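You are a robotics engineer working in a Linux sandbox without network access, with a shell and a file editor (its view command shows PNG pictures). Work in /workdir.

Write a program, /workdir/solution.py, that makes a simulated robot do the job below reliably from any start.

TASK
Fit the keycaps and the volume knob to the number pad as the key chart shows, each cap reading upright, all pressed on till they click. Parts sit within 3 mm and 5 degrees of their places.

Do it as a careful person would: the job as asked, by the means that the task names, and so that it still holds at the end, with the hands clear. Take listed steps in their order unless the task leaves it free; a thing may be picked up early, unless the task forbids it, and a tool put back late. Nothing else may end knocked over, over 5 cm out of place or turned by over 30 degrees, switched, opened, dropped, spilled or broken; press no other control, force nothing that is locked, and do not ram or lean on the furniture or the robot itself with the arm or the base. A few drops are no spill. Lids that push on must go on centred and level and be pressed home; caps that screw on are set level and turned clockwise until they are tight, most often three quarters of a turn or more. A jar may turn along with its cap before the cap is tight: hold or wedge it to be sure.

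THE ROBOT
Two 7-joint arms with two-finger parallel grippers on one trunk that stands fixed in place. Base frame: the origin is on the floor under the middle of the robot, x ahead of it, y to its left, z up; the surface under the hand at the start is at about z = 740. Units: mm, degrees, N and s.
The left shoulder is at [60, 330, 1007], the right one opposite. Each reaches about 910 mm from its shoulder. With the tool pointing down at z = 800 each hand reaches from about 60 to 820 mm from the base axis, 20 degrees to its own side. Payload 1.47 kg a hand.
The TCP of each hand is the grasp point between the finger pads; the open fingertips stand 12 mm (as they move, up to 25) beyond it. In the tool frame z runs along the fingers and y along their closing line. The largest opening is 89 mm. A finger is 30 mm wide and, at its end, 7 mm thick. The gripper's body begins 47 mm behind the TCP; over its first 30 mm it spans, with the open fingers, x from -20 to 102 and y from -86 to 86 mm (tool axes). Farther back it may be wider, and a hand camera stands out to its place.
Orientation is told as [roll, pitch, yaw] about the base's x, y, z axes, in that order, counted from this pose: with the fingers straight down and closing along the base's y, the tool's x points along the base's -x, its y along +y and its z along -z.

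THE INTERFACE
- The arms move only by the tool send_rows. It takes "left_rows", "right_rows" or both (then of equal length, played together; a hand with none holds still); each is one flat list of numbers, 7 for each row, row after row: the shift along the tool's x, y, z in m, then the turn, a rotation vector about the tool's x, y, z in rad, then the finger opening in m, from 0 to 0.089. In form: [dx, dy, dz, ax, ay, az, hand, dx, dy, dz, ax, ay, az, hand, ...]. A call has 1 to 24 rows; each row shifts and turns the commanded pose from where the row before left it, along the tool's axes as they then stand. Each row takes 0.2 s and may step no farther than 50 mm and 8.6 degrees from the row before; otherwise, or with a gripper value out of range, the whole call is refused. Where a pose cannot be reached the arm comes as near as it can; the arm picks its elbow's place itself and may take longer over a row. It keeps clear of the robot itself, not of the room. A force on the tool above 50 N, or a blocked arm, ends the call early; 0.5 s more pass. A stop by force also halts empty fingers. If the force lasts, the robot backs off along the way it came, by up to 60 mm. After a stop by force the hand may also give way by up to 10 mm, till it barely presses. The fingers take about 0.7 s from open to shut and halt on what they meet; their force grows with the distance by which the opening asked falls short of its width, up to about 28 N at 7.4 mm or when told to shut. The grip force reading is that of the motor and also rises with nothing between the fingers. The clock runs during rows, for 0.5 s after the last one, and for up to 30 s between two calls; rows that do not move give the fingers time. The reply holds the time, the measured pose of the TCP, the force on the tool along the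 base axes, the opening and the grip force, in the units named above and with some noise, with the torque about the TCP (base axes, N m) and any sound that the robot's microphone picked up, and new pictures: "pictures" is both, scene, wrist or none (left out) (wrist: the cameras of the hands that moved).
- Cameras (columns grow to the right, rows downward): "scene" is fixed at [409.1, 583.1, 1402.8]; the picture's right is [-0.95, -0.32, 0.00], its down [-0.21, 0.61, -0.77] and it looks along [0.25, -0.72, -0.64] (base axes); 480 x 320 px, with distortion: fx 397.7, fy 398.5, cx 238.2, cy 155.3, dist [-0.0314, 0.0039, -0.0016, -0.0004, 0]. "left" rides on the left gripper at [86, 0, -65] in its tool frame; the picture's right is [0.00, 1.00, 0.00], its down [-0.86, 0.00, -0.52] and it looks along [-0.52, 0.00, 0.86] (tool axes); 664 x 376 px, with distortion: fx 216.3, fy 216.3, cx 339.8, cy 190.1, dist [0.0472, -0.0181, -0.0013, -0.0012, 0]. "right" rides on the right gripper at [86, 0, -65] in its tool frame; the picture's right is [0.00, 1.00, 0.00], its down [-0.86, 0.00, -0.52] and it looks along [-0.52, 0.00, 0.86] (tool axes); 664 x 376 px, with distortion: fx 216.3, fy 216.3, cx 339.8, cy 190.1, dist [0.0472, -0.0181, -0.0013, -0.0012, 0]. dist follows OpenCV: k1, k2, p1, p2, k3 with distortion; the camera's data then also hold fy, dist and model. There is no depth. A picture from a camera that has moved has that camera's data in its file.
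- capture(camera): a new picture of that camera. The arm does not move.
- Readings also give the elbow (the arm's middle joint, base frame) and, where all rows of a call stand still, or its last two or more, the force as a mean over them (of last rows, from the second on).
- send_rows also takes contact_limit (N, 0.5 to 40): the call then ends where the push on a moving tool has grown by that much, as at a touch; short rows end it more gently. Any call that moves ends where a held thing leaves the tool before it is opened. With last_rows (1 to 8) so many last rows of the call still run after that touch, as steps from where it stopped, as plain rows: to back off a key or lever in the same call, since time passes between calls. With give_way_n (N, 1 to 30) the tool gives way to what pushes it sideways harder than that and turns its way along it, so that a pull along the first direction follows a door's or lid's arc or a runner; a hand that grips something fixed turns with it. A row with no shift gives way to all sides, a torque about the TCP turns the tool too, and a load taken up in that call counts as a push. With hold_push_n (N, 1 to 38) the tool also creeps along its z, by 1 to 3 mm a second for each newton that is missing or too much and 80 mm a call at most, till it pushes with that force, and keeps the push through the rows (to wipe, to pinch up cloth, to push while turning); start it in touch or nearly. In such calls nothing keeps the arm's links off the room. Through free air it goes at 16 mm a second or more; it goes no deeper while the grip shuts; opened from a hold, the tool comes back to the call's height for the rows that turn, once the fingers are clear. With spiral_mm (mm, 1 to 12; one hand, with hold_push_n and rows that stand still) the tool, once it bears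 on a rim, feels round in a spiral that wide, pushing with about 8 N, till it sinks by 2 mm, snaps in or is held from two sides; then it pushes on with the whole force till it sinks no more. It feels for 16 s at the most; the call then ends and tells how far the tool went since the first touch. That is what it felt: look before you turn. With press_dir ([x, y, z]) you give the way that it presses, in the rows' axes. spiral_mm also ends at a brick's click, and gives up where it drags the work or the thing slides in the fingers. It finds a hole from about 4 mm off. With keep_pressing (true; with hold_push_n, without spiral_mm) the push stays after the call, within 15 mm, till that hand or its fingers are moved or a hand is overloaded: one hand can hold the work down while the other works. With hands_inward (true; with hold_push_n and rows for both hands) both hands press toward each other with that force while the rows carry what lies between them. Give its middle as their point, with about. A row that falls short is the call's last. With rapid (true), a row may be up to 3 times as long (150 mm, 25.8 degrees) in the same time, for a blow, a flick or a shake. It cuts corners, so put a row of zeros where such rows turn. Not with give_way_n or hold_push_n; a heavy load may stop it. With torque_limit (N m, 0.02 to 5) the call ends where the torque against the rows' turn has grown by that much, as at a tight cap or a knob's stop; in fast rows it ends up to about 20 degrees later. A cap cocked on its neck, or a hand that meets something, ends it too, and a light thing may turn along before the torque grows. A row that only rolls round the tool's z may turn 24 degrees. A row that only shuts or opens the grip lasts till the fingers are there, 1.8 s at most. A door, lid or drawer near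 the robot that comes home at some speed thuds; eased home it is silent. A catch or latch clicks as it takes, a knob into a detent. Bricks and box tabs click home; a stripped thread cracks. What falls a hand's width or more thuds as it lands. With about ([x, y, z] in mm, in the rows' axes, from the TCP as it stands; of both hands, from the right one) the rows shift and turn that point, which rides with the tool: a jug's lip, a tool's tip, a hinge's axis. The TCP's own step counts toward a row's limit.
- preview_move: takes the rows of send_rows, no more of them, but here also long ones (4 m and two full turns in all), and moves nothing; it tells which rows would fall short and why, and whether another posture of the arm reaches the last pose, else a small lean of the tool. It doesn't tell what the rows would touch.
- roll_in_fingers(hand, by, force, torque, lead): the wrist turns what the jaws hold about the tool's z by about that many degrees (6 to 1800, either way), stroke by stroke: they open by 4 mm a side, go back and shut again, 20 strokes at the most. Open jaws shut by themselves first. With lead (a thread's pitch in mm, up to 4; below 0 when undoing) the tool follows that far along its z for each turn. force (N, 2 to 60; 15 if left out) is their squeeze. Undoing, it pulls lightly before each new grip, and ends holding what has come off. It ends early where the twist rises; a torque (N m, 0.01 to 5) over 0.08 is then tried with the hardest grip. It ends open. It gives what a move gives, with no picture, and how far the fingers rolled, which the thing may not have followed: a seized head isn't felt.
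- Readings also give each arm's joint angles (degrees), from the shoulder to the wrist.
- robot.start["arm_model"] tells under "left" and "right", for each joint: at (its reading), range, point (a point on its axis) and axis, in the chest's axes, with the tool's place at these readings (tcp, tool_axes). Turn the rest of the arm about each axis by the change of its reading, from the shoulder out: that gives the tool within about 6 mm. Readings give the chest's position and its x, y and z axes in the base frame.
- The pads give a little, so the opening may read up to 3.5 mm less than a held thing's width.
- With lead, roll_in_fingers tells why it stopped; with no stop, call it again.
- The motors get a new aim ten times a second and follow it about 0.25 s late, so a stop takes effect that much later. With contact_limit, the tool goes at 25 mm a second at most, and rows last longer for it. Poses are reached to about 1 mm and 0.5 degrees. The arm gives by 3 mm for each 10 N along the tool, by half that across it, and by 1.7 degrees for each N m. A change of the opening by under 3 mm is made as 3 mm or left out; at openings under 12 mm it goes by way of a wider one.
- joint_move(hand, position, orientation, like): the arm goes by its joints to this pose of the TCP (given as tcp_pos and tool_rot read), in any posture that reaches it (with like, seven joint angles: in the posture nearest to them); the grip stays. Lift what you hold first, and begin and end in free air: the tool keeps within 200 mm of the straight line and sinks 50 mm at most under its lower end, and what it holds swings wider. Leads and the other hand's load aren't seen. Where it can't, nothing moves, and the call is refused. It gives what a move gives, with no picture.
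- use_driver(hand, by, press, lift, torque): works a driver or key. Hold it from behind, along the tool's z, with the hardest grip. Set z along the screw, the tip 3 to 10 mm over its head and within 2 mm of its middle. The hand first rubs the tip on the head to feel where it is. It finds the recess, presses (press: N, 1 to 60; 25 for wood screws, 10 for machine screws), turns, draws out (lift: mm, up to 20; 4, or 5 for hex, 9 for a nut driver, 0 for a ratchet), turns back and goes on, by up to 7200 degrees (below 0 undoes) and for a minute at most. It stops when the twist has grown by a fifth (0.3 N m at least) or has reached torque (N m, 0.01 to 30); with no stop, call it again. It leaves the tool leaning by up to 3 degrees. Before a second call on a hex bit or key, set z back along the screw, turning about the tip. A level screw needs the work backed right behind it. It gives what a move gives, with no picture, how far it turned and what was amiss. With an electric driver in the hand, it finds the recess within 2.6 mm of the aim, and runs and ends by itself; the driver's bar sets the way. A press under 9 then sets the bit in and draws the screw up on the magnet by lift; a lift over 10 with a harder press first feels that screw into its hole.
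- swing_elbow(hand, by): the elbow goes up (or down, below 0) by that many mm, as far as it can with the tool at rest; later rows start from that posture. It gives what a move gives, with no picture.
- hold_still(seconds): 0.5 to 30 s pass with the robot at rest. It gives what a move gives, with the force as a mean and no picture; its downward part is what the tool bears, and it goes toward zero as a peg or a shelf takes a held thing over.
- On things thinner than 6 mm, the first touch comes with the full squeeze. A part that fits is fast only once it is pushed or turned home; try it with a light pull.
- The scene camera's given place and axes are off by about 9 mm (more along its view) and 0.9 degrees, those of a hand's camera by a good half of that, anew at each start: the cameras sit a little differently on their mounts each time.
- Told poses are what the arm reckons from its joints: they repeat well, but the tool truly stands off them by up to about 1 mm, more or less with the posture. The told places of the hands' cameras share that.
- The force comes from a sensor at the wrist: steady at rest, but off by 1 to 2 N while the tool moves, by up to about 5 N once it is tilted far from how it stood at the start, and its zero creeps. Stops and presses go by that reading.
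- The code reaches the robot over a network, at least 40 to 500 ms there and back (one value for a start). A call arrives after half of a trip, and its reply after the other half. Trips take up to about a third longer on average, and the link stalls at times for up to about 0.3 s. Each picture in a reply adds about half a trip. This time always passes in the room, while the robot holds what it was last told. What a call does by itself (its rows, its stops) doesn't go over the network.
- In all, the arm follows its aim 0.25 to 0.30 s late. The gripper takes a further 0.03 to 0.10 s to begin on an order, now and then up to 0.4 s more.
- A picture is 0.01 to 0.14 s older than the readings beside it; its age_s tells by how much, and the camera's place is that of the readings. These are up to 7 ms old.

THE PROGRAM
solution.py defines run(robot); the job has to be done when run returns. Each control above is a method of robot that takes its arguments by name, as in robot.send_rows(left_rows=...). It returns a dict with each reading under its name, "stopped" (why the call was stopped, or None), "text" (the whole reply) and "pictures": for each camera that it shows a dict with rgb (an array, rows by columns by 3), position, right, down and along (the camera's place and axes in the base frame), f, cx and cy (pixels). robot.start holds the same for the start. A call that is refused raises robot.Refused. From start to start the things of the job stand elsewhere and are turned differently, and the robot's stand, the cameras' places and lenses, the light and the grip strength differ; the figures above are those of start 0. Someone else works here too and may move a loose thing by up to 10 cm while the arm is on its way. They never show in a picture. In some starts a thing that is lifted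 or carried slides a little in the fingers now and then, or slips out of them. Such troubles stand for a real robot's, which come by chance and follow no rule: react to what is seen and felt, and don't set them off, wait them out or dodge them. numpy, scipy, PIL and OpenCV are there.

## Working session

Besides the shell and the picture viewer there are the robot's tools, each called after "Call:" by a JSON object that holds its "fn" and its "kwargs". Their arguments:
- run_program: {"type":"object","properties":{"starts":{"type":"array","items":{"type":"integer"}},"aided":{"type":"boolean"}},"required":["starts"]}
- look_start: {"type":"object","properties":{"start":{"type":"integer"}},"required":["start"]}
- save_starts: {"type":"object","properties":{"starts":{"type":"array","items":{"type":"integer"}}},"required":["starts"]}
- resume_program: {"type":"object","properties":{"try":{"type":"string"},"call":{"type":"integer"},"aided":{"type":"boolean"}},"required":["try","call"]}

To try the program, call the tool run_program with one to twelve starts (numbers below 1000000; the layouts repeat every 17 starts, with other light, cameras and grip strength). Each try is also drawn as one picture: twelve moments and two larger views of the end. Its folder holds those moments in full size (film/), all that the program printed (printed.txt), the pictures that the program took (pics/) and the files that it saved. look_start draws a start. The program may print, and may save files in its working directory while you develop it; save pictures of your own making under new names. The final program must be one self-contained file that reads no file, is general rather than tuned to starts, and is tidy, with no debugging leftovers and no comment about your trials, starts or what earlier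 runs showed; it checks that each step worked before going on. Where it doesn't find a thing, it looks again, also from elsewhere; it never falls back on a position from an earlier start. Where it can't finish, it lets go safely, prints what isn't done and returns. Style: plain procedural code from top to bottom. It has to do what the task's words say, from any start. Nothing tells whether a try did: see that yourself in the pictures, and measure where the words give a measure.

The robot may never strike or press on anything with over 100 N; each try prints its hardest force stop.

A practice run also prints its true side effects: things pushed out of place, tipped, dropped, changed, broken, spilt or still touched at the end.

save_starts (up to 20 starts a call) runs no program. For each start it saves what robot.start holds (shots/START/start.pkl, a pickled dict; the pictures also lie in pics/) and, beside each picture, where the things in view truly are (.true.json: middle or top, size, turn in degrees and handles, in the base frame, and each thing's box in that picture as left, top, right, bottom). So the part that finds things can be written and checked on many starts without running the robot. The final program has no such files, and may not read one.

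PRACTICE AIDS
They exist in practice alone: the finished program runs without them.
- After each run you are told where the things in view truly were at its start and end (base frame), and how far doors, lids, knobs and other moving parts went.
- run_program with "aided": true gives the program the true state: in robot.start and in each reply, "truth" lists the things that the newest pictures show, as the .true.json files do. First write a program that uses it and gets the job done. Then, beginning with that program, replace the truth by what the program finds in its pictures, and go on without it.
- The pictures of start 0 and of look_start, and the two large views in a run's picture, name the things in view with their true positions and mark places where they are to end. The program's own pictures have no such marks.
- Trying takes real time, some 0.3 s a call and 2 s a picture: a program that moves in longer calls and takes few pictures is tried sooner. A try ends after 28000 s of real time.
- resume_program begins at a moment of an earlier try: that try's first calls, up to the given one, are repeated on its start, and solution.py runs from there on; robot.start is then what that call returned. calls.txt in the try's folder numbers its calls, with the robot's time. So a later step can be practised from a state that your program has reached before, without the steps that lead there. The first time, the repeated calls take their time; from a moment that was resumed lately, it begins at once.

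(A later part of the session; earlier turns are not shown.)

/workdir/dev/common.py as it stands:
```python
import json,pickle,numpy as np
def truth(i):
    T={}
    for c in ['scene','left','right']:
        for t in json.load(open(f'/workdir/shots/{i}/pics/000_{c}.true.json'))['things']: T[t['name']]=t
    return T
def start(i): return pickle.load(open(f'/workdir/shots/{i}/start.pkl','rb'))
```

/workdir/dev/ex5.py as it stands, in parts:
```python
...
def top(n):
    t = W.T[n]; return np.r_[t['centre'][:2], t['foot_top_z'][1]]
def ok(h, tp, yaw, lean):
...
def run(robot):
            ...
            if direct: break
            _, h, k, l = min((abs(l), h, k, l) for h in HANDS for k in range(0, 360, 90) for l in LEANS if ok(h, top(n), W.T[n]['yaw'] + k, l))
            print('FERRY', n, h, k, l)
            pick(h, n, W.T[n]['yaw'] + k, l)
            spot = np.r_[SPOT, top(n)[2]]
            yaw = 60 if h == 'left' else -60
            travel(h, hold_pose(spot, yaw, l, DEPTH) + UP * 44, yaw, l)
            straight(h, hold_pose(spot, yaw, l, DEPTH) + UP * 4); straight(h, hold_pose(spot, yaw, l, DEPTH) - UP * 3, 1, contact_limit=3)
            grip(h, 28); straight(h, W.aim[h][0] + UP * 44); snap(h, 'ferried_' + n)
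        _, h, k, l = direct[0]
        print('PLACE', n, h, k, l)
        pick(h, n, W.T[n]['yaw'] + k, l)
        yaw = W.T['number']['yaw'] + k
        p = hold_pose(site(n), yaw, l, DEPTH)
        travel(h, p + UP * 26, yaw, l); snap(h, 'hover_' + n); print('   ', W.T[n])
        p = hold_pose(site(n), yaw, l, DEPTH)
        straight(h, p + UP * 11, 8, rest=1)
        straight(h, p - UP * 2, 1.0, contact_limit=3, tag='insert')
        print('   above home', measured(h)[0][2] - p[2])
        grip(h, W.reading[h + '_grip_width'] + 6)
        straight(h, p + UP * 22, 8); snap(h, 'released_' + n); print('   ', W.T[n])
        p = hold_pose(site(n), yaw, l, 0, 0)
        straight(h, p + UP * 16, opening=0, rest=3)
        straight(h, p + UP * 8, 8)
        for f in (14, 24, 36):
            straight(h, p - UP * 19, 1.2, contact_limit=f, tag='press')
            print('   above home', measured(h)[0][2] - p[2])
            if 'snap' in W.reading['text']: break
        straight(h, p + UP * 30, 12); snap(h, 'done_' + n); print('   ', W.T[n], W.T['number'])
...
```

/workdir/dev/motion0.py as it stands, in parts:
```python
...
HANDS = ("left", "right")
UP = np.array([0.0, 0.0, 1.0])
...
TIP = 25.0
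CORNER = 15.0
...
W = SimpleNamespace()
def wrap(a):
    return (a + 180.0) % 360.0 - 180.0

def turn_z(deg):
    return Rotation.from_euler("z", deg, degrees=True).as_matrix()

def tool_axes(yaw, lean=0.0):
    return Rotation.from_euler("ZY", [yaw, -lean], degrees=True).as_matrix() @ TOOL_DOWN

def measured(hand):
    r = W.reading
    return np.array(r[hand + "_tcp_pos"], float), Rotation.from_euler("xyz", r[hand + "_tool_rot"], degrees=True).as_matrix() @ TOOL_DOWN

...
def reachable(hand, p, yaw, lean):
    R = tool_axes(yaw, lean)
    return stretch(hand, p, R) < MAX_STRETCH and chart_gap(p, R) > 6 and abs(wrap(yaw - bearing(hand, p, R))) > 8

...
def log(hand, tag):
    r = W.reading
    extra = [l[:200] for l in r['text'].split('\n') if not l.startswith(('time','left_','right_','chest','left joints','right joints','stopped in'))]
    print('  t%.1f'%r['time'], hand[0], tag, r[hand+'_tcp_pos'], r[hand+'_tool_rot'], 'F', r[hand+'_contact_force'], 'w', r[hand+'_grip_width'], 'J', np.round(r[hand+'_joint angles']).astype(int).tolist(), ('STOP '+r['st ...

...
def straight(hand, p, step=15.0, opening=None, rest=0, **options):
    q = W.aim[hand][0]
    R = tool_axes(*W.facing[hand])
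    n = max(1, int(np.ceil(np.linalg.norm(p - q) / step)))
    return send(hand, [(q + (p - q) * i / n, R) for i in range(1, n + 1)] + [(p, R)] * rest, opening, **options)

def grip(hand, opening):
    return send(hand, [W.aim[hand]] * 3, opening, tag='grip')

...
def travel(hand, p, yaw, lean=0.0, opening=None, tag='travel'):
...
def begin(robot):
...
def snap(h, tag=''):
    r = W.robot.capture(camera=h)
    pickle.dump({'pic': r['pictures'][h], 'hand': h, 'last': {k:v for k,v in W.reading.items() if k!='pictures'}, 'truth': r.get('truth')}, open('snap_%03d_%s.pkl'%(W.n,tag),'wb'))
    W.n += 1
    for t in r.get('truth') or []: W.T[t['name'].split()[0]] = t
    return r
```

View /workdir/v/a.png

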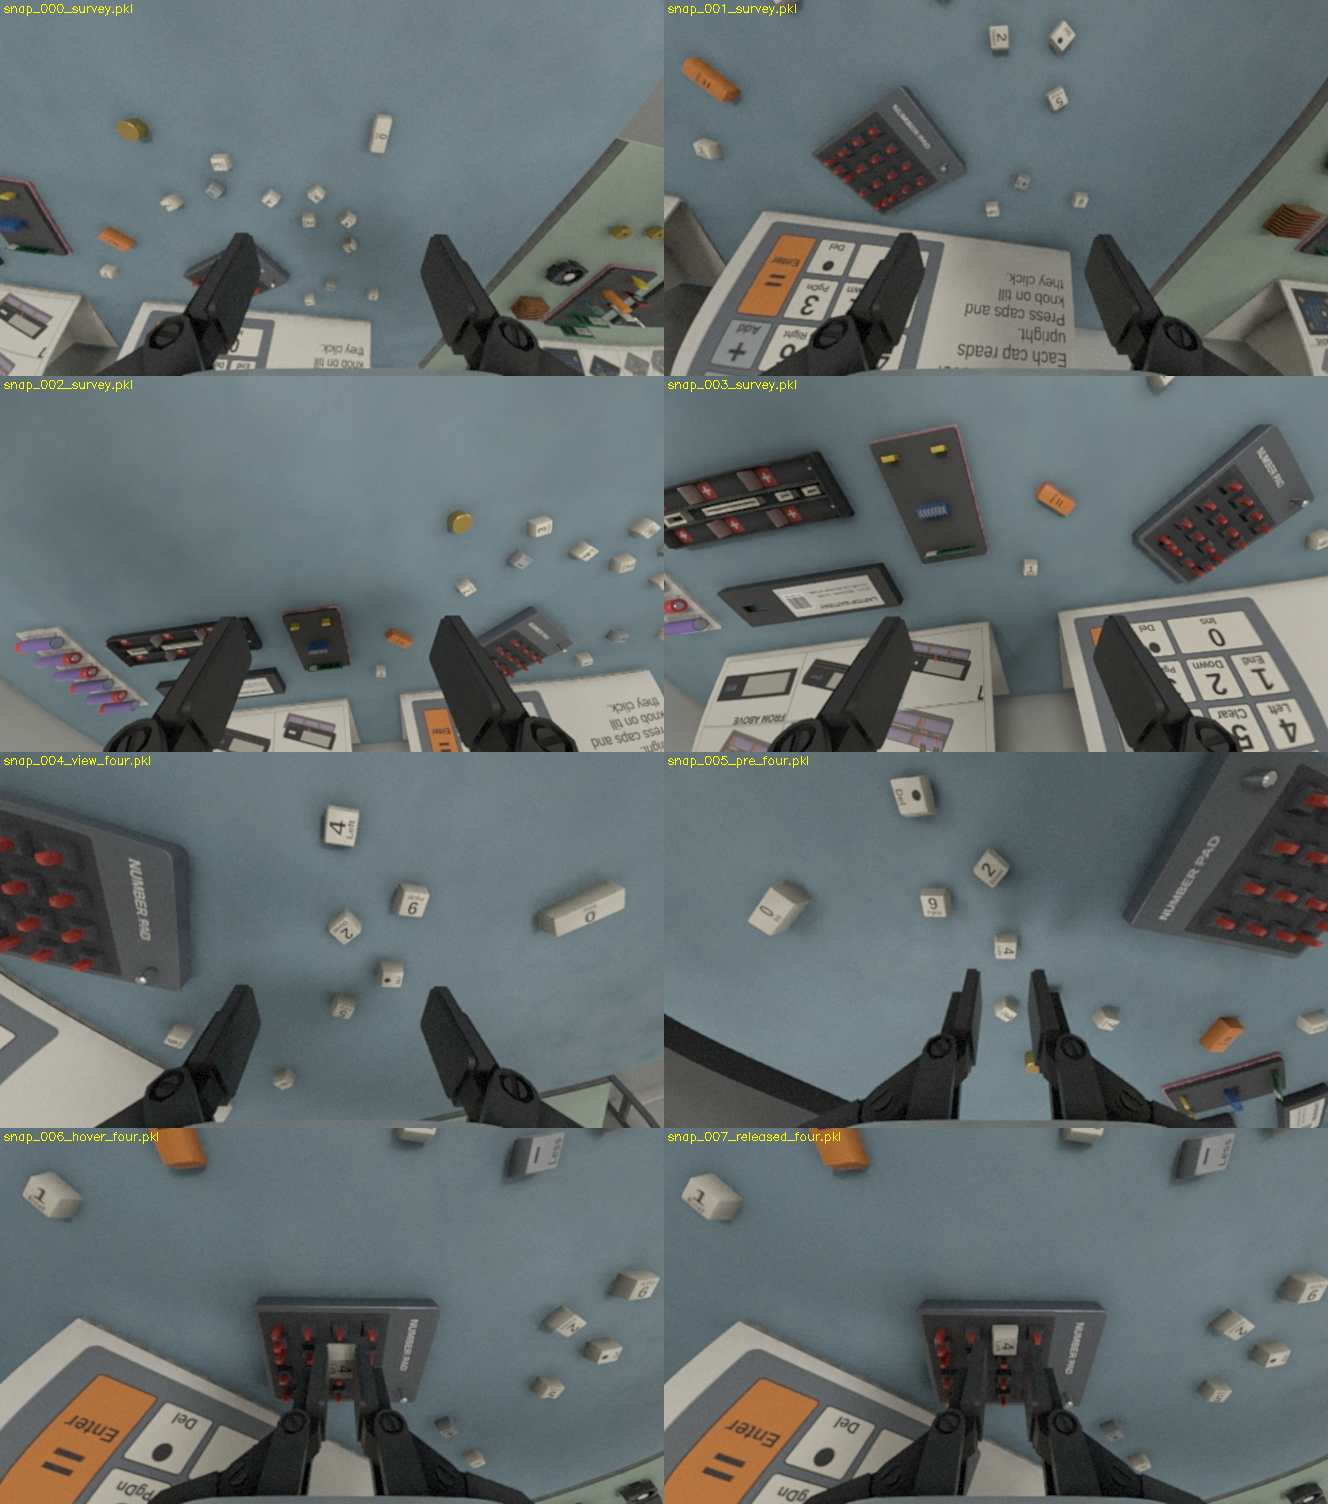

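View /workdir/v/b.png

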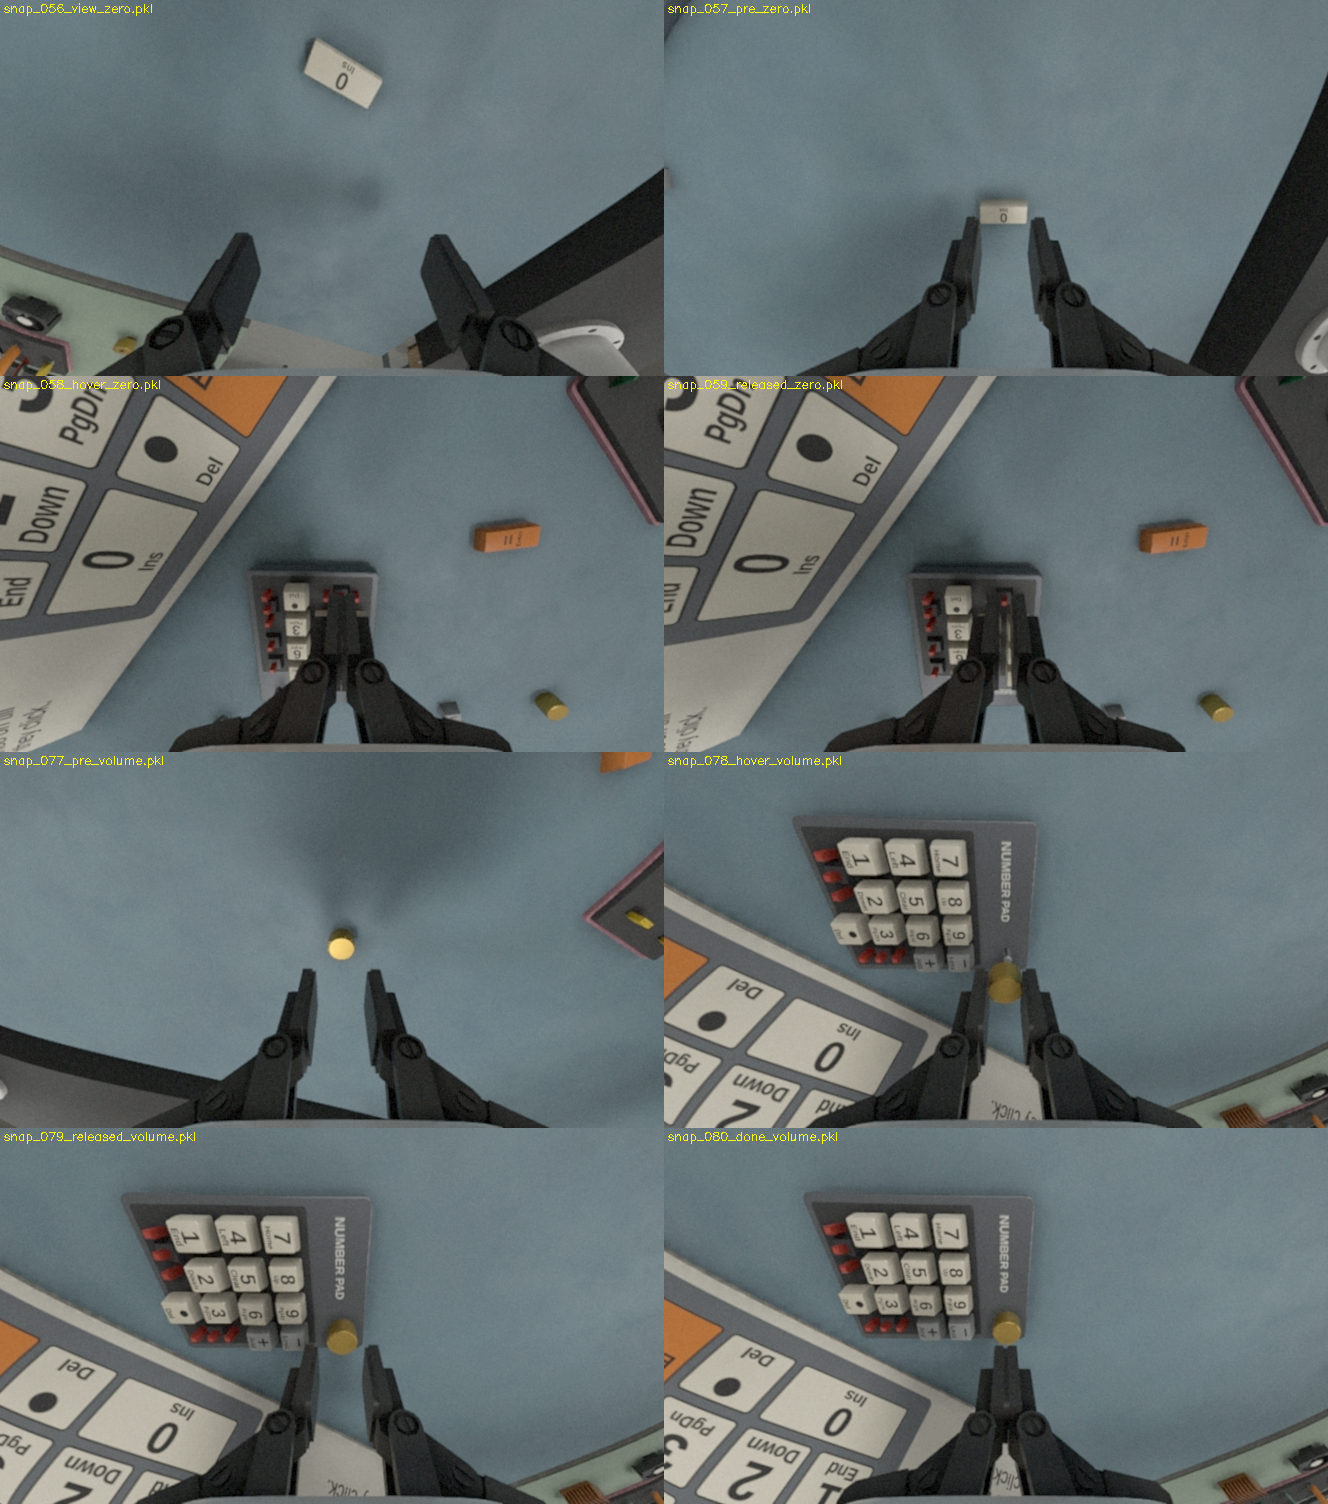

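```bash
cd /workdir && grep -E "PLACE|insert|above|grip|press|heard" runs/008_start1/printed.txt | cut -c1-210 | sed -E 's/J \[[^]]*\]//' | head -120
```

```text
PLACE four left 0 0
  t50.9 l grip [553.4, 95.2, 773.2] [-0.2, 0.1, -126.8] F [0.0, 0.0, 0.3] w 15.2   
  t65.6 l insert [693.4, 22.4, 793.2] [0.0, -0.1, 42.2] F [0.5, -0.3, 0.5] w 15.2  STOP stopped in row 12 (left hand): the force on the tool changed by as much as was asked; the  
   above home 1.5
  t67.0 l grip [693.4, 22.5, 793.2] [0.0, -0.1, 42.2] F [0.1, 0.0, 0.2] w 21.4   
  t74.3 l press [693.8, 23.1, 796.5] [0.0, -0.1, 42.2] F [-0.4, 0.0, 1.0] w 0.0  STOP stopped in row 15 (left hand): the force on the tool changed by as much as was asked; the  
   above home 0.7999999999999545
  t78.0 l press [694.1, 22.9, 796.5] [-0.2, -0.3, 42.2] F [-0.8, 0.3, 2.4] w 0.0  STOP stopped in row 16 (left hand): the force on the tool changed by as much as was asked; the  
   above home 0.7999999999999545
  t82.1 l press [694.2, 22.4, 795.2] [-0.4, 0.0, 42.2] F [-12.9, 6.2, 26.5] w 0.0   ['heard: snap']
   above home -0.5
  t100.5 l grip [764.6, 167.0, 774.9] [0.1, -11.9, -70.8] F [-0.1, -0.1, 0.2] w 15.6   
  t116.9 l grip [441.8, 62.5, 774.8] [-0.1, -12.1, 60.1] F [0.2, -0.1, 0.1] w 28.5   
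PLACE six left 90 -12
  t123.8 l grip [438.4, 57.0, 775.6] [0.0, 12.0, 60.0] F [-0.2, 0.0, 0.0] w 15.2   
  t133.6 l insert [728.5, 49.1, 795.6] [-0.1, 12.0, 131.9] F [0.0, 0.0, 0.4] w 15.2  STOP stopped in row 13 (left hand): the force on the tool changed by as much as was asked; the
   above home 1.3276346193885047
  t135.1 l grip [728.5, 49.1, 795.6] [-0.1, 12.0, 131.9] F [0.0, 0.0, -0.1] w 21.1   
  t142.9 l press [732.9, 44.3, 799.4] [0.1, 11.8, 131.9] F [-0.7, 0.5, 1.5] w 0.0  STOP stopped in row 18 (left hand): the force on the tool changed by as much as was asked; the  
   above home 1.1276346193884592
  t147.5 l press [735.3, 43.2, 797.9] [-0.1, 12.0, 132.0] F [-1.7, 0.6, 2.7] w 0.0  STOP stopped in row 17 (left hand): the force on the tool changed by as much as was asked; the 
   above home -0.3723653806115408
  t151.3 l press [737.2, 42.4, 797.1] [-0.5, 12.3, 131.9] F [-9.1, 3.7, 22.1] w 0.0   
   above home -1.1723653806114953
PLACE eight left 0 0
  t163.0 l grip [729.3, 278.7, 773.7] [0.1, 0.0, 92.8] F [-0.4, 0.2, 0.3] w 15.2   
  t171.7 l insert [695.3, 53.0, 794.6] [0.1, -0.2, 42.2] F [-0.2, -0.3, 0.2] w 15.2  STOP stopped in row 11 (left hand): the force on the tool changed by as much as was asked; the
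   above home 2.8999999999999773
  t173.1 l grip [695.1, 53.3, 794.6] [0.2, -0.2, 42.1] F [-1.2, 1.1, 0.4] w 21.1   
  t180.5 l press [695.6, 53.2, 795.6] [0.1, -0.2, 42.2] F [-0.1, 0.4, 0.7] w 0.0  STOP stopped in row 16 (left hand): the force on the tool changed by as much as was asked; the  [
   above home -0.10000000000002274
PLACE two left 90 -12
  t192.8 l grip [580.8, 143.9, 775.3] [0.0, 12.0, 103.1] F [-0.2, -0.1, 0.1] w 15.6   
  t201.5 l insert [727.1, 18.4, 794.9] [-0.1, 12.1, 132.1] F [-0.1, 0.0, 0.7] w 15.6  STOP stopped in row 13 (left hand): the force on the tool changed by as much as was asked; th
   above home 0.6276346193884592
  t202.9 l grip [727.1, 18.4, 794.9] [-0.1, 12.1, 131.6] F [-0.3, -0.1, -0.1] w 21.1   
  t210.9 l press [731.7, 13.4, 799.2] [-0.1, 12.1, 131.6] F [-0.4, 0.4, 0.9] w 0.0  STOP stopped in row 18 (left hand): the force on the tool changed by as much as was asked; the 
   above home 0.9276346193885274
  t214.9 l press [733.5, 12.6, 797.9] [-0.4, 12.4, 131.6] F [-8.1, 3.5, 20.5] w 0.0   
   above home -0.3723653806115408
  t215.7 l press [733.5, 12.6, 797.8] [-0.4, 12.5, 131.6] F [-8.0, 3.6, 20.4] w 0.0   
   above home -0.4723653806115635
PLACE five left 90 -12
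  t229.6 l grip [614.6, 209.5, 775.6] [0.2, 12.0, 41.8] F [-0.5, -0.2, 0.1] w 15.2   
  t239.8 l insert [712.6, 34.3, 796.2] [0.0, 12.5, 132.1] F [2.0, -2.0, 0.3] w 15.2  STOP stopped in row 12 (left hand): the force on the tool changed by as much as was asked; the
   above home 1.9276346193885274
  t241.3 l grip [711.4, 35.0, 796.9] [-0.2, 12.0, 132.0] F [-0.3, 0.0, -0.9] w 20.7   
  t249.1 l press [716.5, 30.1, 799.3] [-0.2, 12.0, 132.1] F [-0.9, 0.3, 2.7] w 0.0  STOP stopped in row 18 (left hand): the force on the tool changed by as much as was asked; the 
   above home 1.0276346193884365
  t253.1 l press [717.0, 29.8, 798.0] [-0.2, 12.0, 132.1] F [-1.0, 0.2, 3.2] w 0.0  STOP stopped in row 17 (left hand): the force on the tool changed by as much as was asked; the 
   above home -0.27236538061151805
PLACE seven left 0 0
  t281.7 l grip [583.6, -28.2, 771.9] [0.1, 0.4, -143.9] F [-0.3, 0.0, 0.2] w 15.6   
  t295.4 l insert [678.6, 38.8, 794.3] [-0.2, 0.0, 41.8] F [-0.1, -0.1, 0.9] w 15.2  STOP stopped in row 10 (left hand): the force on the tool changed by as much as was asked; t
   above home 2.599999999999909
  t296.8 l grip [678.4, 39.4, 794.7] [-0.1, 0.0, 41.8] F [-1.1, 1.5, 1.1] w 21.1   
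  t304.1 l press [678.8, 38.7, 796.8] [-0.2, 0.0, 41.8] F [-0.6, 0.3, 1.4] w 0.0  STOP stopped in row 15 (left hand): the force on the tool changed by as much as was asked; the 
   above home 1.099999999999909
  t307.8 l press [678.7, 38.5, 795.5] [-0.1, 0.0, 41.8] F [-1.1, 0.5, 1.2] w 0.0  STOP stopped in row 16 (left hand): the force on the tool changed by as much as was asked; the 
   above home -0.20000000000004547
PLACE nine left 0 0
  t319.6 l grip [534.7, 150.8, 773.3] [0.0, 0.0, -36.2] F [-0.1, 0.2, 0.4] w 15.2   
  t329.4 l insert [711.4, 67.8, 795.0] [0.0, 0.2, 42.1] F [0.0, -0.1, 0.7] w 15.2  STOP stopped in row 11 (left hand): the force on the tool changed by as much as was asked; the 
   above home 3.2999999999999545
  t330.9 l grip [710.8, 68.9, 795.1] [0.1, 0.3, 42.0] F [-2.1, 0.5, 0.8] w 21.1   
  t338.1 l press [711.5, 68.3, 796.6] [0.0, 0.2, 42.1] F [-0.8, 0.3, 1.0] w 0.0  STOP stopped in row 15 (left hand): the force on the tool changed by as much as was asked; the  
   above home 0.8999999999999773
  t342.1 l press [711.6, 68.2, 795.3] [-0.3, 0.0, 42.1] F [-1.2, 0.3, 2.2] w 0.0  STOP stopped in row 17 (left hand): the force on the tool changed by as much as was asked; the  
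   above home -0.40000000000009095
PLACE one right 180 -12
  t358.7 r grip [741.6, -145.4, 775.8] [0.1, 12.1, -100.8] F [-0.2, 0.7, 0.6] w 15.2   
  t367.3 r insert [711.2, 8.8, 795.9] [-0.1, 11.9, -137.9] F [0.6, 0.4, 0.7] w 15.2  STOP stopped in row 12 (right hand): the force on the tool changed by as much as was asked; t
   above home 1.6276346193884592
  t368.7 r grip [711.1, 8.5, 795.8] [0.0, 11.9, -137.9] F [0.2, -1.6, 0.2] w 20.7   
  t376.5 r press [714.1, 15.1, 798.4] [-0.1, 12.0, -137.9] F [-0.6, 0.0, 2.1] w 0.0  STOP stopped in row 17 (right hand): the force on the tool changed by as much as was asked; t
   above home 0.12763461938845921
  t380.4 r press [716.9, 17.0, 796.8] [0.2, 12.5, -137.8] F [-7.3, -2.8, 21.2] w 0.0   
   above home -1.4723653806115635
  t381.2 r press [716.9, 17.0, 796.7] [0.2, 12.5, -137.8] F [-7.4, -2.7, 21.0] w 0.0   
   above home -1.5723653806114726
PLACE three left 90 -12
  t406.6 l grip [512.2, 41.3, 775.8] [-0.1, 11.9, -78.1] F [-0.2, -0.2, 0.5] w 15.2   
  t419.7 l insert [742.1, 32.9, 795.8] [0.0, 11.9, 130.8] F [0.7, -0.4, 1.1] w 15.2  STOP stopped in row 12 (left hand): the force on the tool changed by as much as was asked; th
   above home 1.5276346193884365
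  t421.2 l grip [741.2, 33.9, 796.1] [-0.1, 11.8, 130.8] F [0.3, 2.1, 0.1] w 20.7   
  t428.9 l press [745.4, 27.7, 799.3] [0.0, 11.9, 130.8] F [-0.6, 0.1, 1.0] w 0.0  STOP stopped in row 17 (left hand): the force on the tool changed by as much as was asked; the 
   above home 1.0276346193884365
  t433.2 l press [746.9, 26.9, 798.1] [-0.3, 12.1, 130.9] F [-1.0, 0.5, 2.5] w 0.0  STOP stopped in row 17 (left hand): the force on the tool changed by as much as was asked; the
   above home -0.1723653806114953
  t437.1 l press [749.6, 25.4, 797.0] [-0.5, 12.5, 131.0] F [-9.3, 3.7, 22.5] w 0.0   
   above home -1.272365380611518
PLACE point left 90 -18
  t456.2 l grip [569.3, 200.0, 776.2] [0.4, 18.0, -29.7] F [-0.5, -0.1, 0.0] w 15.6   
  t471.1 l insert [753.7, 18.3, 796.0] [-0.2, 18.0, 130.7] F [-0.2, 0.4, 0.1] w 15.6  STOP stopped in row 12 (left hand): the force on the tool changed by as much as was asked; th
   above home 0.8883321769968688
  t472.5 l grip [753.7, 18.3, 796.0] [-0.2, 18.0, 130.8] F [0.0, 0.3, -0.4] w 21.1   
  t480.2 l press [757.7, 13.7, 800.0] [-0.2, 17.9, 130.7] F [-0.1, 0.1, 1.4] w 0.0  STOP stopped in row 17 (left hand): the force on the tool changed by as much as was asked; the 
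   above home 0.8883321769968688
  t484.3 l press [757.8, 13.8, 798.5] [-0.4, 18.3, 130.8] F [-9.6, 3.9, 21.9] w 0.0   ['heard: snap']
   above home -0.6116678230031312
PLACE zero left 90 -12
  t502.1 l grip [447.0, 206.6, 778.8] [-0.1, 11.9, 93.2] F [-3.4, 0.8, 13.2] w 0.0   
  t511.8 l insert [731.2, -5.8, 794.7] [0.2, 11.8, 131.1] F [-0.5, 0.0, 0.5] w 0.0  STOP stopped in row 13 (left hand): the force on the tool changed by as much as was asked; the
   above home 0.4276346193885274
  t513.2 l grip [731.3, -5.7, 794.6] [0.2, 11.8, 131.1] F [-0.2, 0.1, -0.2] w 5.9   
  t521.8 l press [736.0, -9.8, 795.4] [0.2, 11.7, 131.1] F [-0.2, 0.3, 0.2] w 0.0  STOP stopped in row 21 (left hand): the force on the tool changed by as much as was asked; the 
   above home -2.872365380611541
  t525.3 l press [736.5, -10.3, 795.2] [0.0, 11.9, 131.2] F [-7.9, 4.5, 18.1] w 0.0   
   above home -3.0723653806114726
  t526.1 l press [736.5, -10.3, 795.2] [0.0, 11.9, 131.2] F [-7.9, 4.7, 17.8] w 0.0   
   above home -3.0723653806114726
PLACE enter right 180 -24
  t549.7 r grip [663.7, -113.6, 779.9] [0.0, 24.0, 138.9] F [-2.8, -0.4, 7.5] w 0.0   
  t559.7 r insert [761.3, 40.5, 793.8] [0.1, 23.9, -139.0] F [-0.4, 0.0, 2.0] w 0.0   
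   above home -1.8396860872021534
  t561.1 r grip [761.2, 40.4, 794.1] [0.1, 23.9, -139.0] F [-0.6, 0.0, 2.1] w 5.9   
  t569.6 r press [766.2, 44.5, 795.8] [0.2, 24.2, -139.0] F [-0.9, -0.1, 2.4] w 0.0  STOP stopped in row 21 (right hand): the force on the tool changed by as much as was asked; t
   above home -3.8396860872021534
  t572.8 r press [766.2, 44.6, 795.6] [0.2, 24.2, -139.0] F [-8.9, -4.6, 18.5] w 0.0   
   above home -4.039686087202085
```

```bash
cd /workdir && ls runs/008_start1/pics | head -12; cat runs/008_start1/pics/$(ls runs/008_start1/pics | grep json | sed -n 8p); echo; head -c 1500 runs/008_start1/calls.txt; echo; tail -5 runs/008_start1/calls.txt | cut -c1-300; du -sh runs; df -h . | tail -1
python - <<'E'
import sys; sys.path.insert(0,'dev')
from common import *
import cv2
for i in range(17):
    T=truth(i); pad=T['number pad']; a=np.radians(pad['yaw']); R=np.array([[np.cos(a),np.sin(a)],[-np.sin(a),np.cos(a)]])
    P={k:t for k,t in T.items() if 'keycap' in k or 'knob' in k}
    d=[]
    for k,t in P.items():
        q=np.abs(R@(np.array(t['centre'][:2])-pad['centre'][:2]))-[51,66]; d.append(np.linalg.norm(np.maximum(q,0)))
    print(i,len(P),pad['centre'],pad['yaw'],'min dist to pad edge %.0f'%min(d), [k for k in T if k not in P and k!='number pad'][:5])
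from PIL import ImageFont; print(ImageFont.load_default(20))
E
```

```text
000_left.json
000_left.png
000_right.json
000_right.png
000_scene.json
000_scene.png
011_left.json
011_left.png
018_left.json
018_left.png
025_right.json
025_right.png
{"position": [550.7, 88.8, 869.6], "right": [-0.8644, 0.5028, 0.0048], "down": [0.4328, 0.739, 0.5164], "along": [0.2561, 0.4485, -0.8563], "f": 216.3, "cx": 339.8, "cy": 190.1, "fy": 216.3, "dist": [0.0472, -0.0181, -0.0013, -0.0012, 0], "model": "radial", "age_s": 0.096}
1 0.8 s send_rows
2 0.9 s preview_move
3 4.4 s send_rows
4 5.2 s send_rows
5 5.3 s preview_move
6 9.3 s send_rows
7 9.4 s preview_move
8 12.9 s send_rows
9 13.0 s capture
10 13.1 s preview_move
11 14.5 s send_rows
12 17.2 s joint_move
13 17.3 s preview_move
14 19.4 s send_rows
15 19.5 s capture
16 20.4 s send_rows
17 20.5 s preview_move
18 23.9 s send_rows
19 24.0 s preview_move
20 27.4 s send_rows
21 27.5 s capture
22 27.6 s preview_move
23 30.3 s send_rows
24 30.4 s capture
25 31.2 s send_rows
26 31.3 s preview_move
27 34.8 s send_rows
28 35.6 s send_rows
29 35.7 s preview_move
30 39.4 s send_rows
31 39.5 s capture
32 39.6 s preview_move
33 45.0 s send_rows
34 47.7 s send_rows
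35 47.8 s capture
36 49.4 s send_rows
37 50.9 s send_rows
38 52.5 s send_rows
39 52.5 s preview_move
40 58.0 s send_rows
41 61.2 s send_rows
42 61.3 s capture
43 62.6 s send_rows
44 65.6 s send_rows
45 67.0 s send_rows
46 68.3 s send_rows
47 68.4 s capture
48 69.8 s send_rows
49 70.7 s send_rows
50 74.3 s send_rows
51 78.0 s send_rows
52 82.1 s send_rows
53 83.7 s send_rows
54 83.9 s capture
55 84.8 s send_rows
56 84.9 s preview_move
57 88.1 s send_rows
58 88.2 s capture
59 88.4 s preview_move
60 93.8 s send_rows
61 97.3 s send_rows
62 97.4 s capture
63 99.1 s send_rows
64 100.5 s send_rows
65 101.9 s send_rows
66 102.0 s preview_move
67 107.5 s send_rows
68 112.1 s send_rows
69 113.4 s send_rows
70 115.4 s send_rows
71 116.9 s send_rows
72 118.1 s send_rows
73 118.2 s capture
74 118.3 s preview_move

444 713.3 s send_rows
445 713.4 s capture
446 714.4 s send_rows
447 714.5 s preview_move
448 718.5 s send_rows
182M	runs
/dev/vda        252G  1.6G   80G   2% /
0 15 [659.0, -25.0, 754.0] 83.0 min dist to pad edge 38 []
1 15 [715.0, 48.0, 754.0] 42.0 min dist to pad edge 68 []
2 15 [675.0, 18.0, 754.0] -20.0 min dist to pad edge 72 []
3 15 [615.0, -18.0, 754.0] -89.0 min dist to pad edge 38 []
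4 15 [421.0, 269.0, 754.0] 5.0 min dist to pad edge 111 []
5 15 [673.0, -85.0, 754.0] 172.0 min dist to pad edge 42 []
6 15 [491.0, -173.0, 754.0] -115.0 min dist to pad edge 54 []
7 15 [702.0, -177.0, 754.0] 2.0 min dist to pad edge 49 []
8 15 [572.0, -191.0, 754.0] 160.0 min dist to pad edge 53 []
9 15 [622.0, -37.0, 754.0] -14.0 min dist to pad edge 39 []
10 15 [485.0, -106.0, 754.0] 94.0 min dist to pad edge 35 []
11 15 [717.0, 21.0, 754.0] -3.0 min dist to pad edge 63 []
12 15 [649.0, -57.0, 754.0] -176.0 min dist to pad edge 33 []
13 15 [672.0, 39.0, 754.0] 116.0 min dist to pad edge 49 []
14 15 [697.0, -64.0, 754.0] 93.0 min dist to pad edge 37 []
15 15 [553.0, -103.0, 754.0] 97.0 min dist to pad edge 49 []
16 15 [693.0, 324.0, 754.0] -127.0 min dist to pad edge 43 []
<PIL.ImageFont.FreeTypeFont object at 0x7f26a3b95e80>
```

```bash
cd /workdir && cat > dev/ex7.py <<'E'

KEYS = dict(seven=(-33,18),eight=(-11,18),nine=(11,18),minus=(33,18),four=(-33,-4),five=(-11,-4),six=(11,-4),plus=(33,-4),one=(-33,-26),two=(-11,-26),three=(11,-26),enter=(33,-37),zero=(-22,-48),point=(11,-48),volume=(33,49))
DEPTH = 4.0
def hold_pose(top, yaw, lean, depth, off=6.0):
    R = tool_axes(yaw, lean); s = np.sign(lean)
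    return top + s * off * tool_axes(yaw)[:, 0] - depth * UP - R @ [s * CORNER, 0, TIP]
def site(n):
    p = W.T['number']; return np.r_[p['centre'][:2], 0] + turn_z(p['yaw']) @ [*KEYS[n], 0] + UP * (770.7 if n!='volume' else 771)
def top(n):
    t = W.T[n]; return np.r_[t['centre'][:2], t['foot_top_z'][1]]
def ok(h, tp, yaw, lean):
    p = hold_pose(tp, yaw, lean, DEPTH)
    return reachable(h, p, yaw, lean) and reachable(h, p + UP * (796 - tp[2]), yaw, lean)
LEANS = (0, -12, 12, -18, 18, -24, -30)
def use(h):
    o = 'left' if h == 'right' else 'right'
    if W.busy == o: park(o)
    W.busy = h
def park(h):
    s = 1 if h == 'left' else -1
    straight(h, W.aim[h][0] + UP * max(0, 850 - W.aim[h][0][2]), 30)
    travel(h, np.array([560, s * 500, 930.]), s * 50, 0, tag='park')
def width(n, k):
    return 37 if (n == 'zero' and k % 180 == 90) or (n == 'enter' and k % 180 == 0) else 20 if n == 'volume' else 15
def st(tag, n):
    t = W.T[n]; p = W.T['number']
    d = turn_z(-p['yaw']) @ (np.r_[t['centre'][:2], 0] - np.r_[p['centre'][:2], 0]) - [*KEYS[n], 0]
    print('TRUTH', tag, n, t['centre'], t['yaw'], 'tilt', t['tilt'], t['foot_top_z'], 'off', np.round(d[:2], 1), wrap(t['yaw'] - p['yaw']), 'pad', p['centre'][:2], p['yaw'])
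def pick(h, n, k, lean):
    use(h)
    for _ in range(3):
        tp = top(n); yaw = W.T[n]['yaw'] + k
        travel(h, hold_pose(tp, yaw, lean, DEPTH) + UP * 44, yaw, lean, width(n, k) + 12); snap(h, 'pre_' + n)
        if np.linalg.norm(top(n) - tp) < 3: break
        print('MOVED', n, tp, top(n))
    tp = top(n); p = hold_pose(tp, yaw, lean, DEPTH)
    straight(h, p, 12, rest=1); grip(h, 0)
    straight(h, p + UP * 44, 12)
def force(h): return np.array(W.reading[h + '_contact_force'])
def press(h, n):
    opts = [(abs(l) + (3 if l > 0 else 0) + abs(wrap(y - W.facing[h][0])) / 60, y, l) for y in W.facing[h][0] + np.arange(0, 360, 15) for l in (0, -6, 6) + LEANS[1:]
            if reachable(h, hold_pose(site(n), y, l, 0, 0) + UP * 20, y, l)]
    _, yaw, l = min(opts)
    p = hold_pose(site(n), yaw, l, 0, 0)
    travel(h, p + UP * 20, yaw, l, 0)
    straight(h, p + UP * 8, 8, rest=3); zero = force(h)
    straight(h, p - UP * 3, 1, contact_limit=2, tag='touch')
    z0 = measured(h)[0]
    print('   touch above home %.1f lean %d' % (z0[2] - p[2], l))
    inward = (W.shoulder[h] - p) * [1, 1, 0]; inward /= np.linalg.norm(inward)
    step, deep, F = 2.5, 0, np.zeros(3); heard = False
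    for _ in range(16):
        straight(h, W.aim[h][0] - step * UP + 0.33 * step * inward + F * [1, 1, 0] / 2.5, 2.5, rest=2, tag='press')
        deep += step; F = force(h) - zero
        print('   P deep %.1f F %s moved %s' % (deep, np.round(F, 1), np.round(measured(h)[0] - z0, 1)))
        heard = 'snap' in W.reading['text']
        if heard or F[2] > 37: break
        step = np.clip(min(7, 39 - F[2]) * deep / max(F[2], 1), 0.5, 5)
    print('RESULT', n, 'SNAP' if heard else 'NOSNAP', 'F %.1f' % F[2], 'lean', l, 'above home %.1f' % (measured(h)[0][2] - p[2]))
    straight(h, p + UP * 2, 5, rest=1); straight(h, p + UP * 45, 15)
def job(n):
    for h in sorted(HANDS, key=lambda h: np.linalg.norm(W.shoulder[h] - top(n)))[:1]:
        use(h)
        vs = [(top(n) + turn_z(y) @ [60, 0, 0]) * [1, 1, 0] + UP * 810 for y in range(0, 360, 30)]
        vs = [(v, y) for v, y in zip(vs, range(0, 360, 30)) if reachable(h, v, y, 0)]
        vs.sort(key=lambda a: abs(wrap(a[1] - W.facing[h][0])))
        if vs:
            straight(h, W.aim[h][0] + UP * max(0, 815 - W.aim[h][0][2]), 30)
            travel(h, vs[0][0], vs[0][1], 0, 89); snap(h, 'view_' + n)
    for attempt in range(2):
        opts = [(abs(l) + (3 if l > 0 else 0) + (h != W.busy) + (width(n, k) > 30) * 5, h, k, l) for h in HANDS for k in range(0, 360, 90) for l in LEANS
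                if ok(h, site(n), W.T['number']['yaw'] + k, l)]
        direct = sorted(o for o in opts if ok(o[1], top(n), W.T[n]['yaw'] + o[2], o[3]))
        if direct: break
        _, h, k, l = min((abs(l), h, k, l) for h in HANDS for k in range(0, 360, 90) for l in LEANS if ok(h, top(n), W.T[n]['yaw'] + k, l))
        print('FERRY', n, h, k, l)
        pick(h, n, k, l)
        others = np.array([top(m)[:2] for m in KEYS if m != n])
        spots = [(np.hypot(x - 450, y), x, y) for x in range(400, 620, 20) for y in range(-80, 81, 20) if np.linalg.norm(others - [x, y], axis=1).min() > 50 and np.hypot(*(np.array(W.T['number']['centre'][:2]) - [x, y])) > 120]
        spot = np.r_[min(spots)[1:], 755 if n == 'volume' else 752]
        yaw = 60 if h == 'left' else -60
        travel(h, hold_pose(spot, yaw, l, DEPTH) + UP * 44, yaw, l)
        straight(h, hold_pose(spot, yaw, l, DEPTH) + UP * 4); straight(h, hold_pose(spot, yaw, l, DEPTH) - UP * 3, 1, contact_limit=3)
        grip(h, width(n, k) + 12); straight(h, W.aim[h][0] + UP * 44); snap(h, 'ferried_' + n); st('ferried', n)
    _, h, k, l = direct[0]
    print('PLACE', n, h, k, l)
    pick(h, n, k, l)
    yaw = W.T['number']['yaw'] + k
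    p = hold_pose(site(n), yaw, l, DEPTH)
    travel(h, p + UP * 26, yaw, l); snap(h, 'hover_' + n); st('hover', n)
    if W.reading[h + '_grip_width'] < 8: print('LOST', n); return
    q = hold_pose(site(n), yaw, l, DEPTH)
    if np.linalg.norm(p - q) > 3: print('PAD MOVED'); yaw = W.T['number']['yaw'] + k; q = hold_pose(site(n), yaw, l, DEPTH); travel(h, q + UP * 26, yaw, l)
    p = q
    straight(h, p + UP * 11, 8, rest=1)
    straight(h, p - UP * 2, 1.0, contact_limit=3, tag='insert')
    print('   insert above home %.1f' % (measured(h)[0][2] - p[2]))
    grip(h, W.reading[h + '_grip_width'] + 5)
    straight(h, p + UP * 24, 8); snap(h, 'released_' + n); st('released', n)
    press(h, n)
    snap(h, 'done_' + n); st('done', n)
def run(robot):
    begin(robot); W.T = {t['name'].split()[0]: t for t in robot.start['truth']}; W.busy = None
    for h in HANDS: park(h)
    for h in HANDS:
        s = 1 if h == 'left' else -1
        use(h)
        for x in (470, 660):
            travel(h, np.array([x, s * 170, 910.]), s * 10); snap(h, 'survey')
    W.chart_x[:] = min(CH, key=lambda c: np.hypot(*(np.array(c[:2]) - W.T['number']['centre'][:2])))[2]
    for n in ORDER:
        try: job(n)
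        except Exception as e: print('ERROR', n, repr(e))
    park(W.busy)
CH=[(715,48,812),(421,269,700)]
ORDER='volume enter zero six three point plus five two minus four nine'.split()
E
cat dev/motion0.py dev/ex7.py > solution.py
```

```text
(no output)
```

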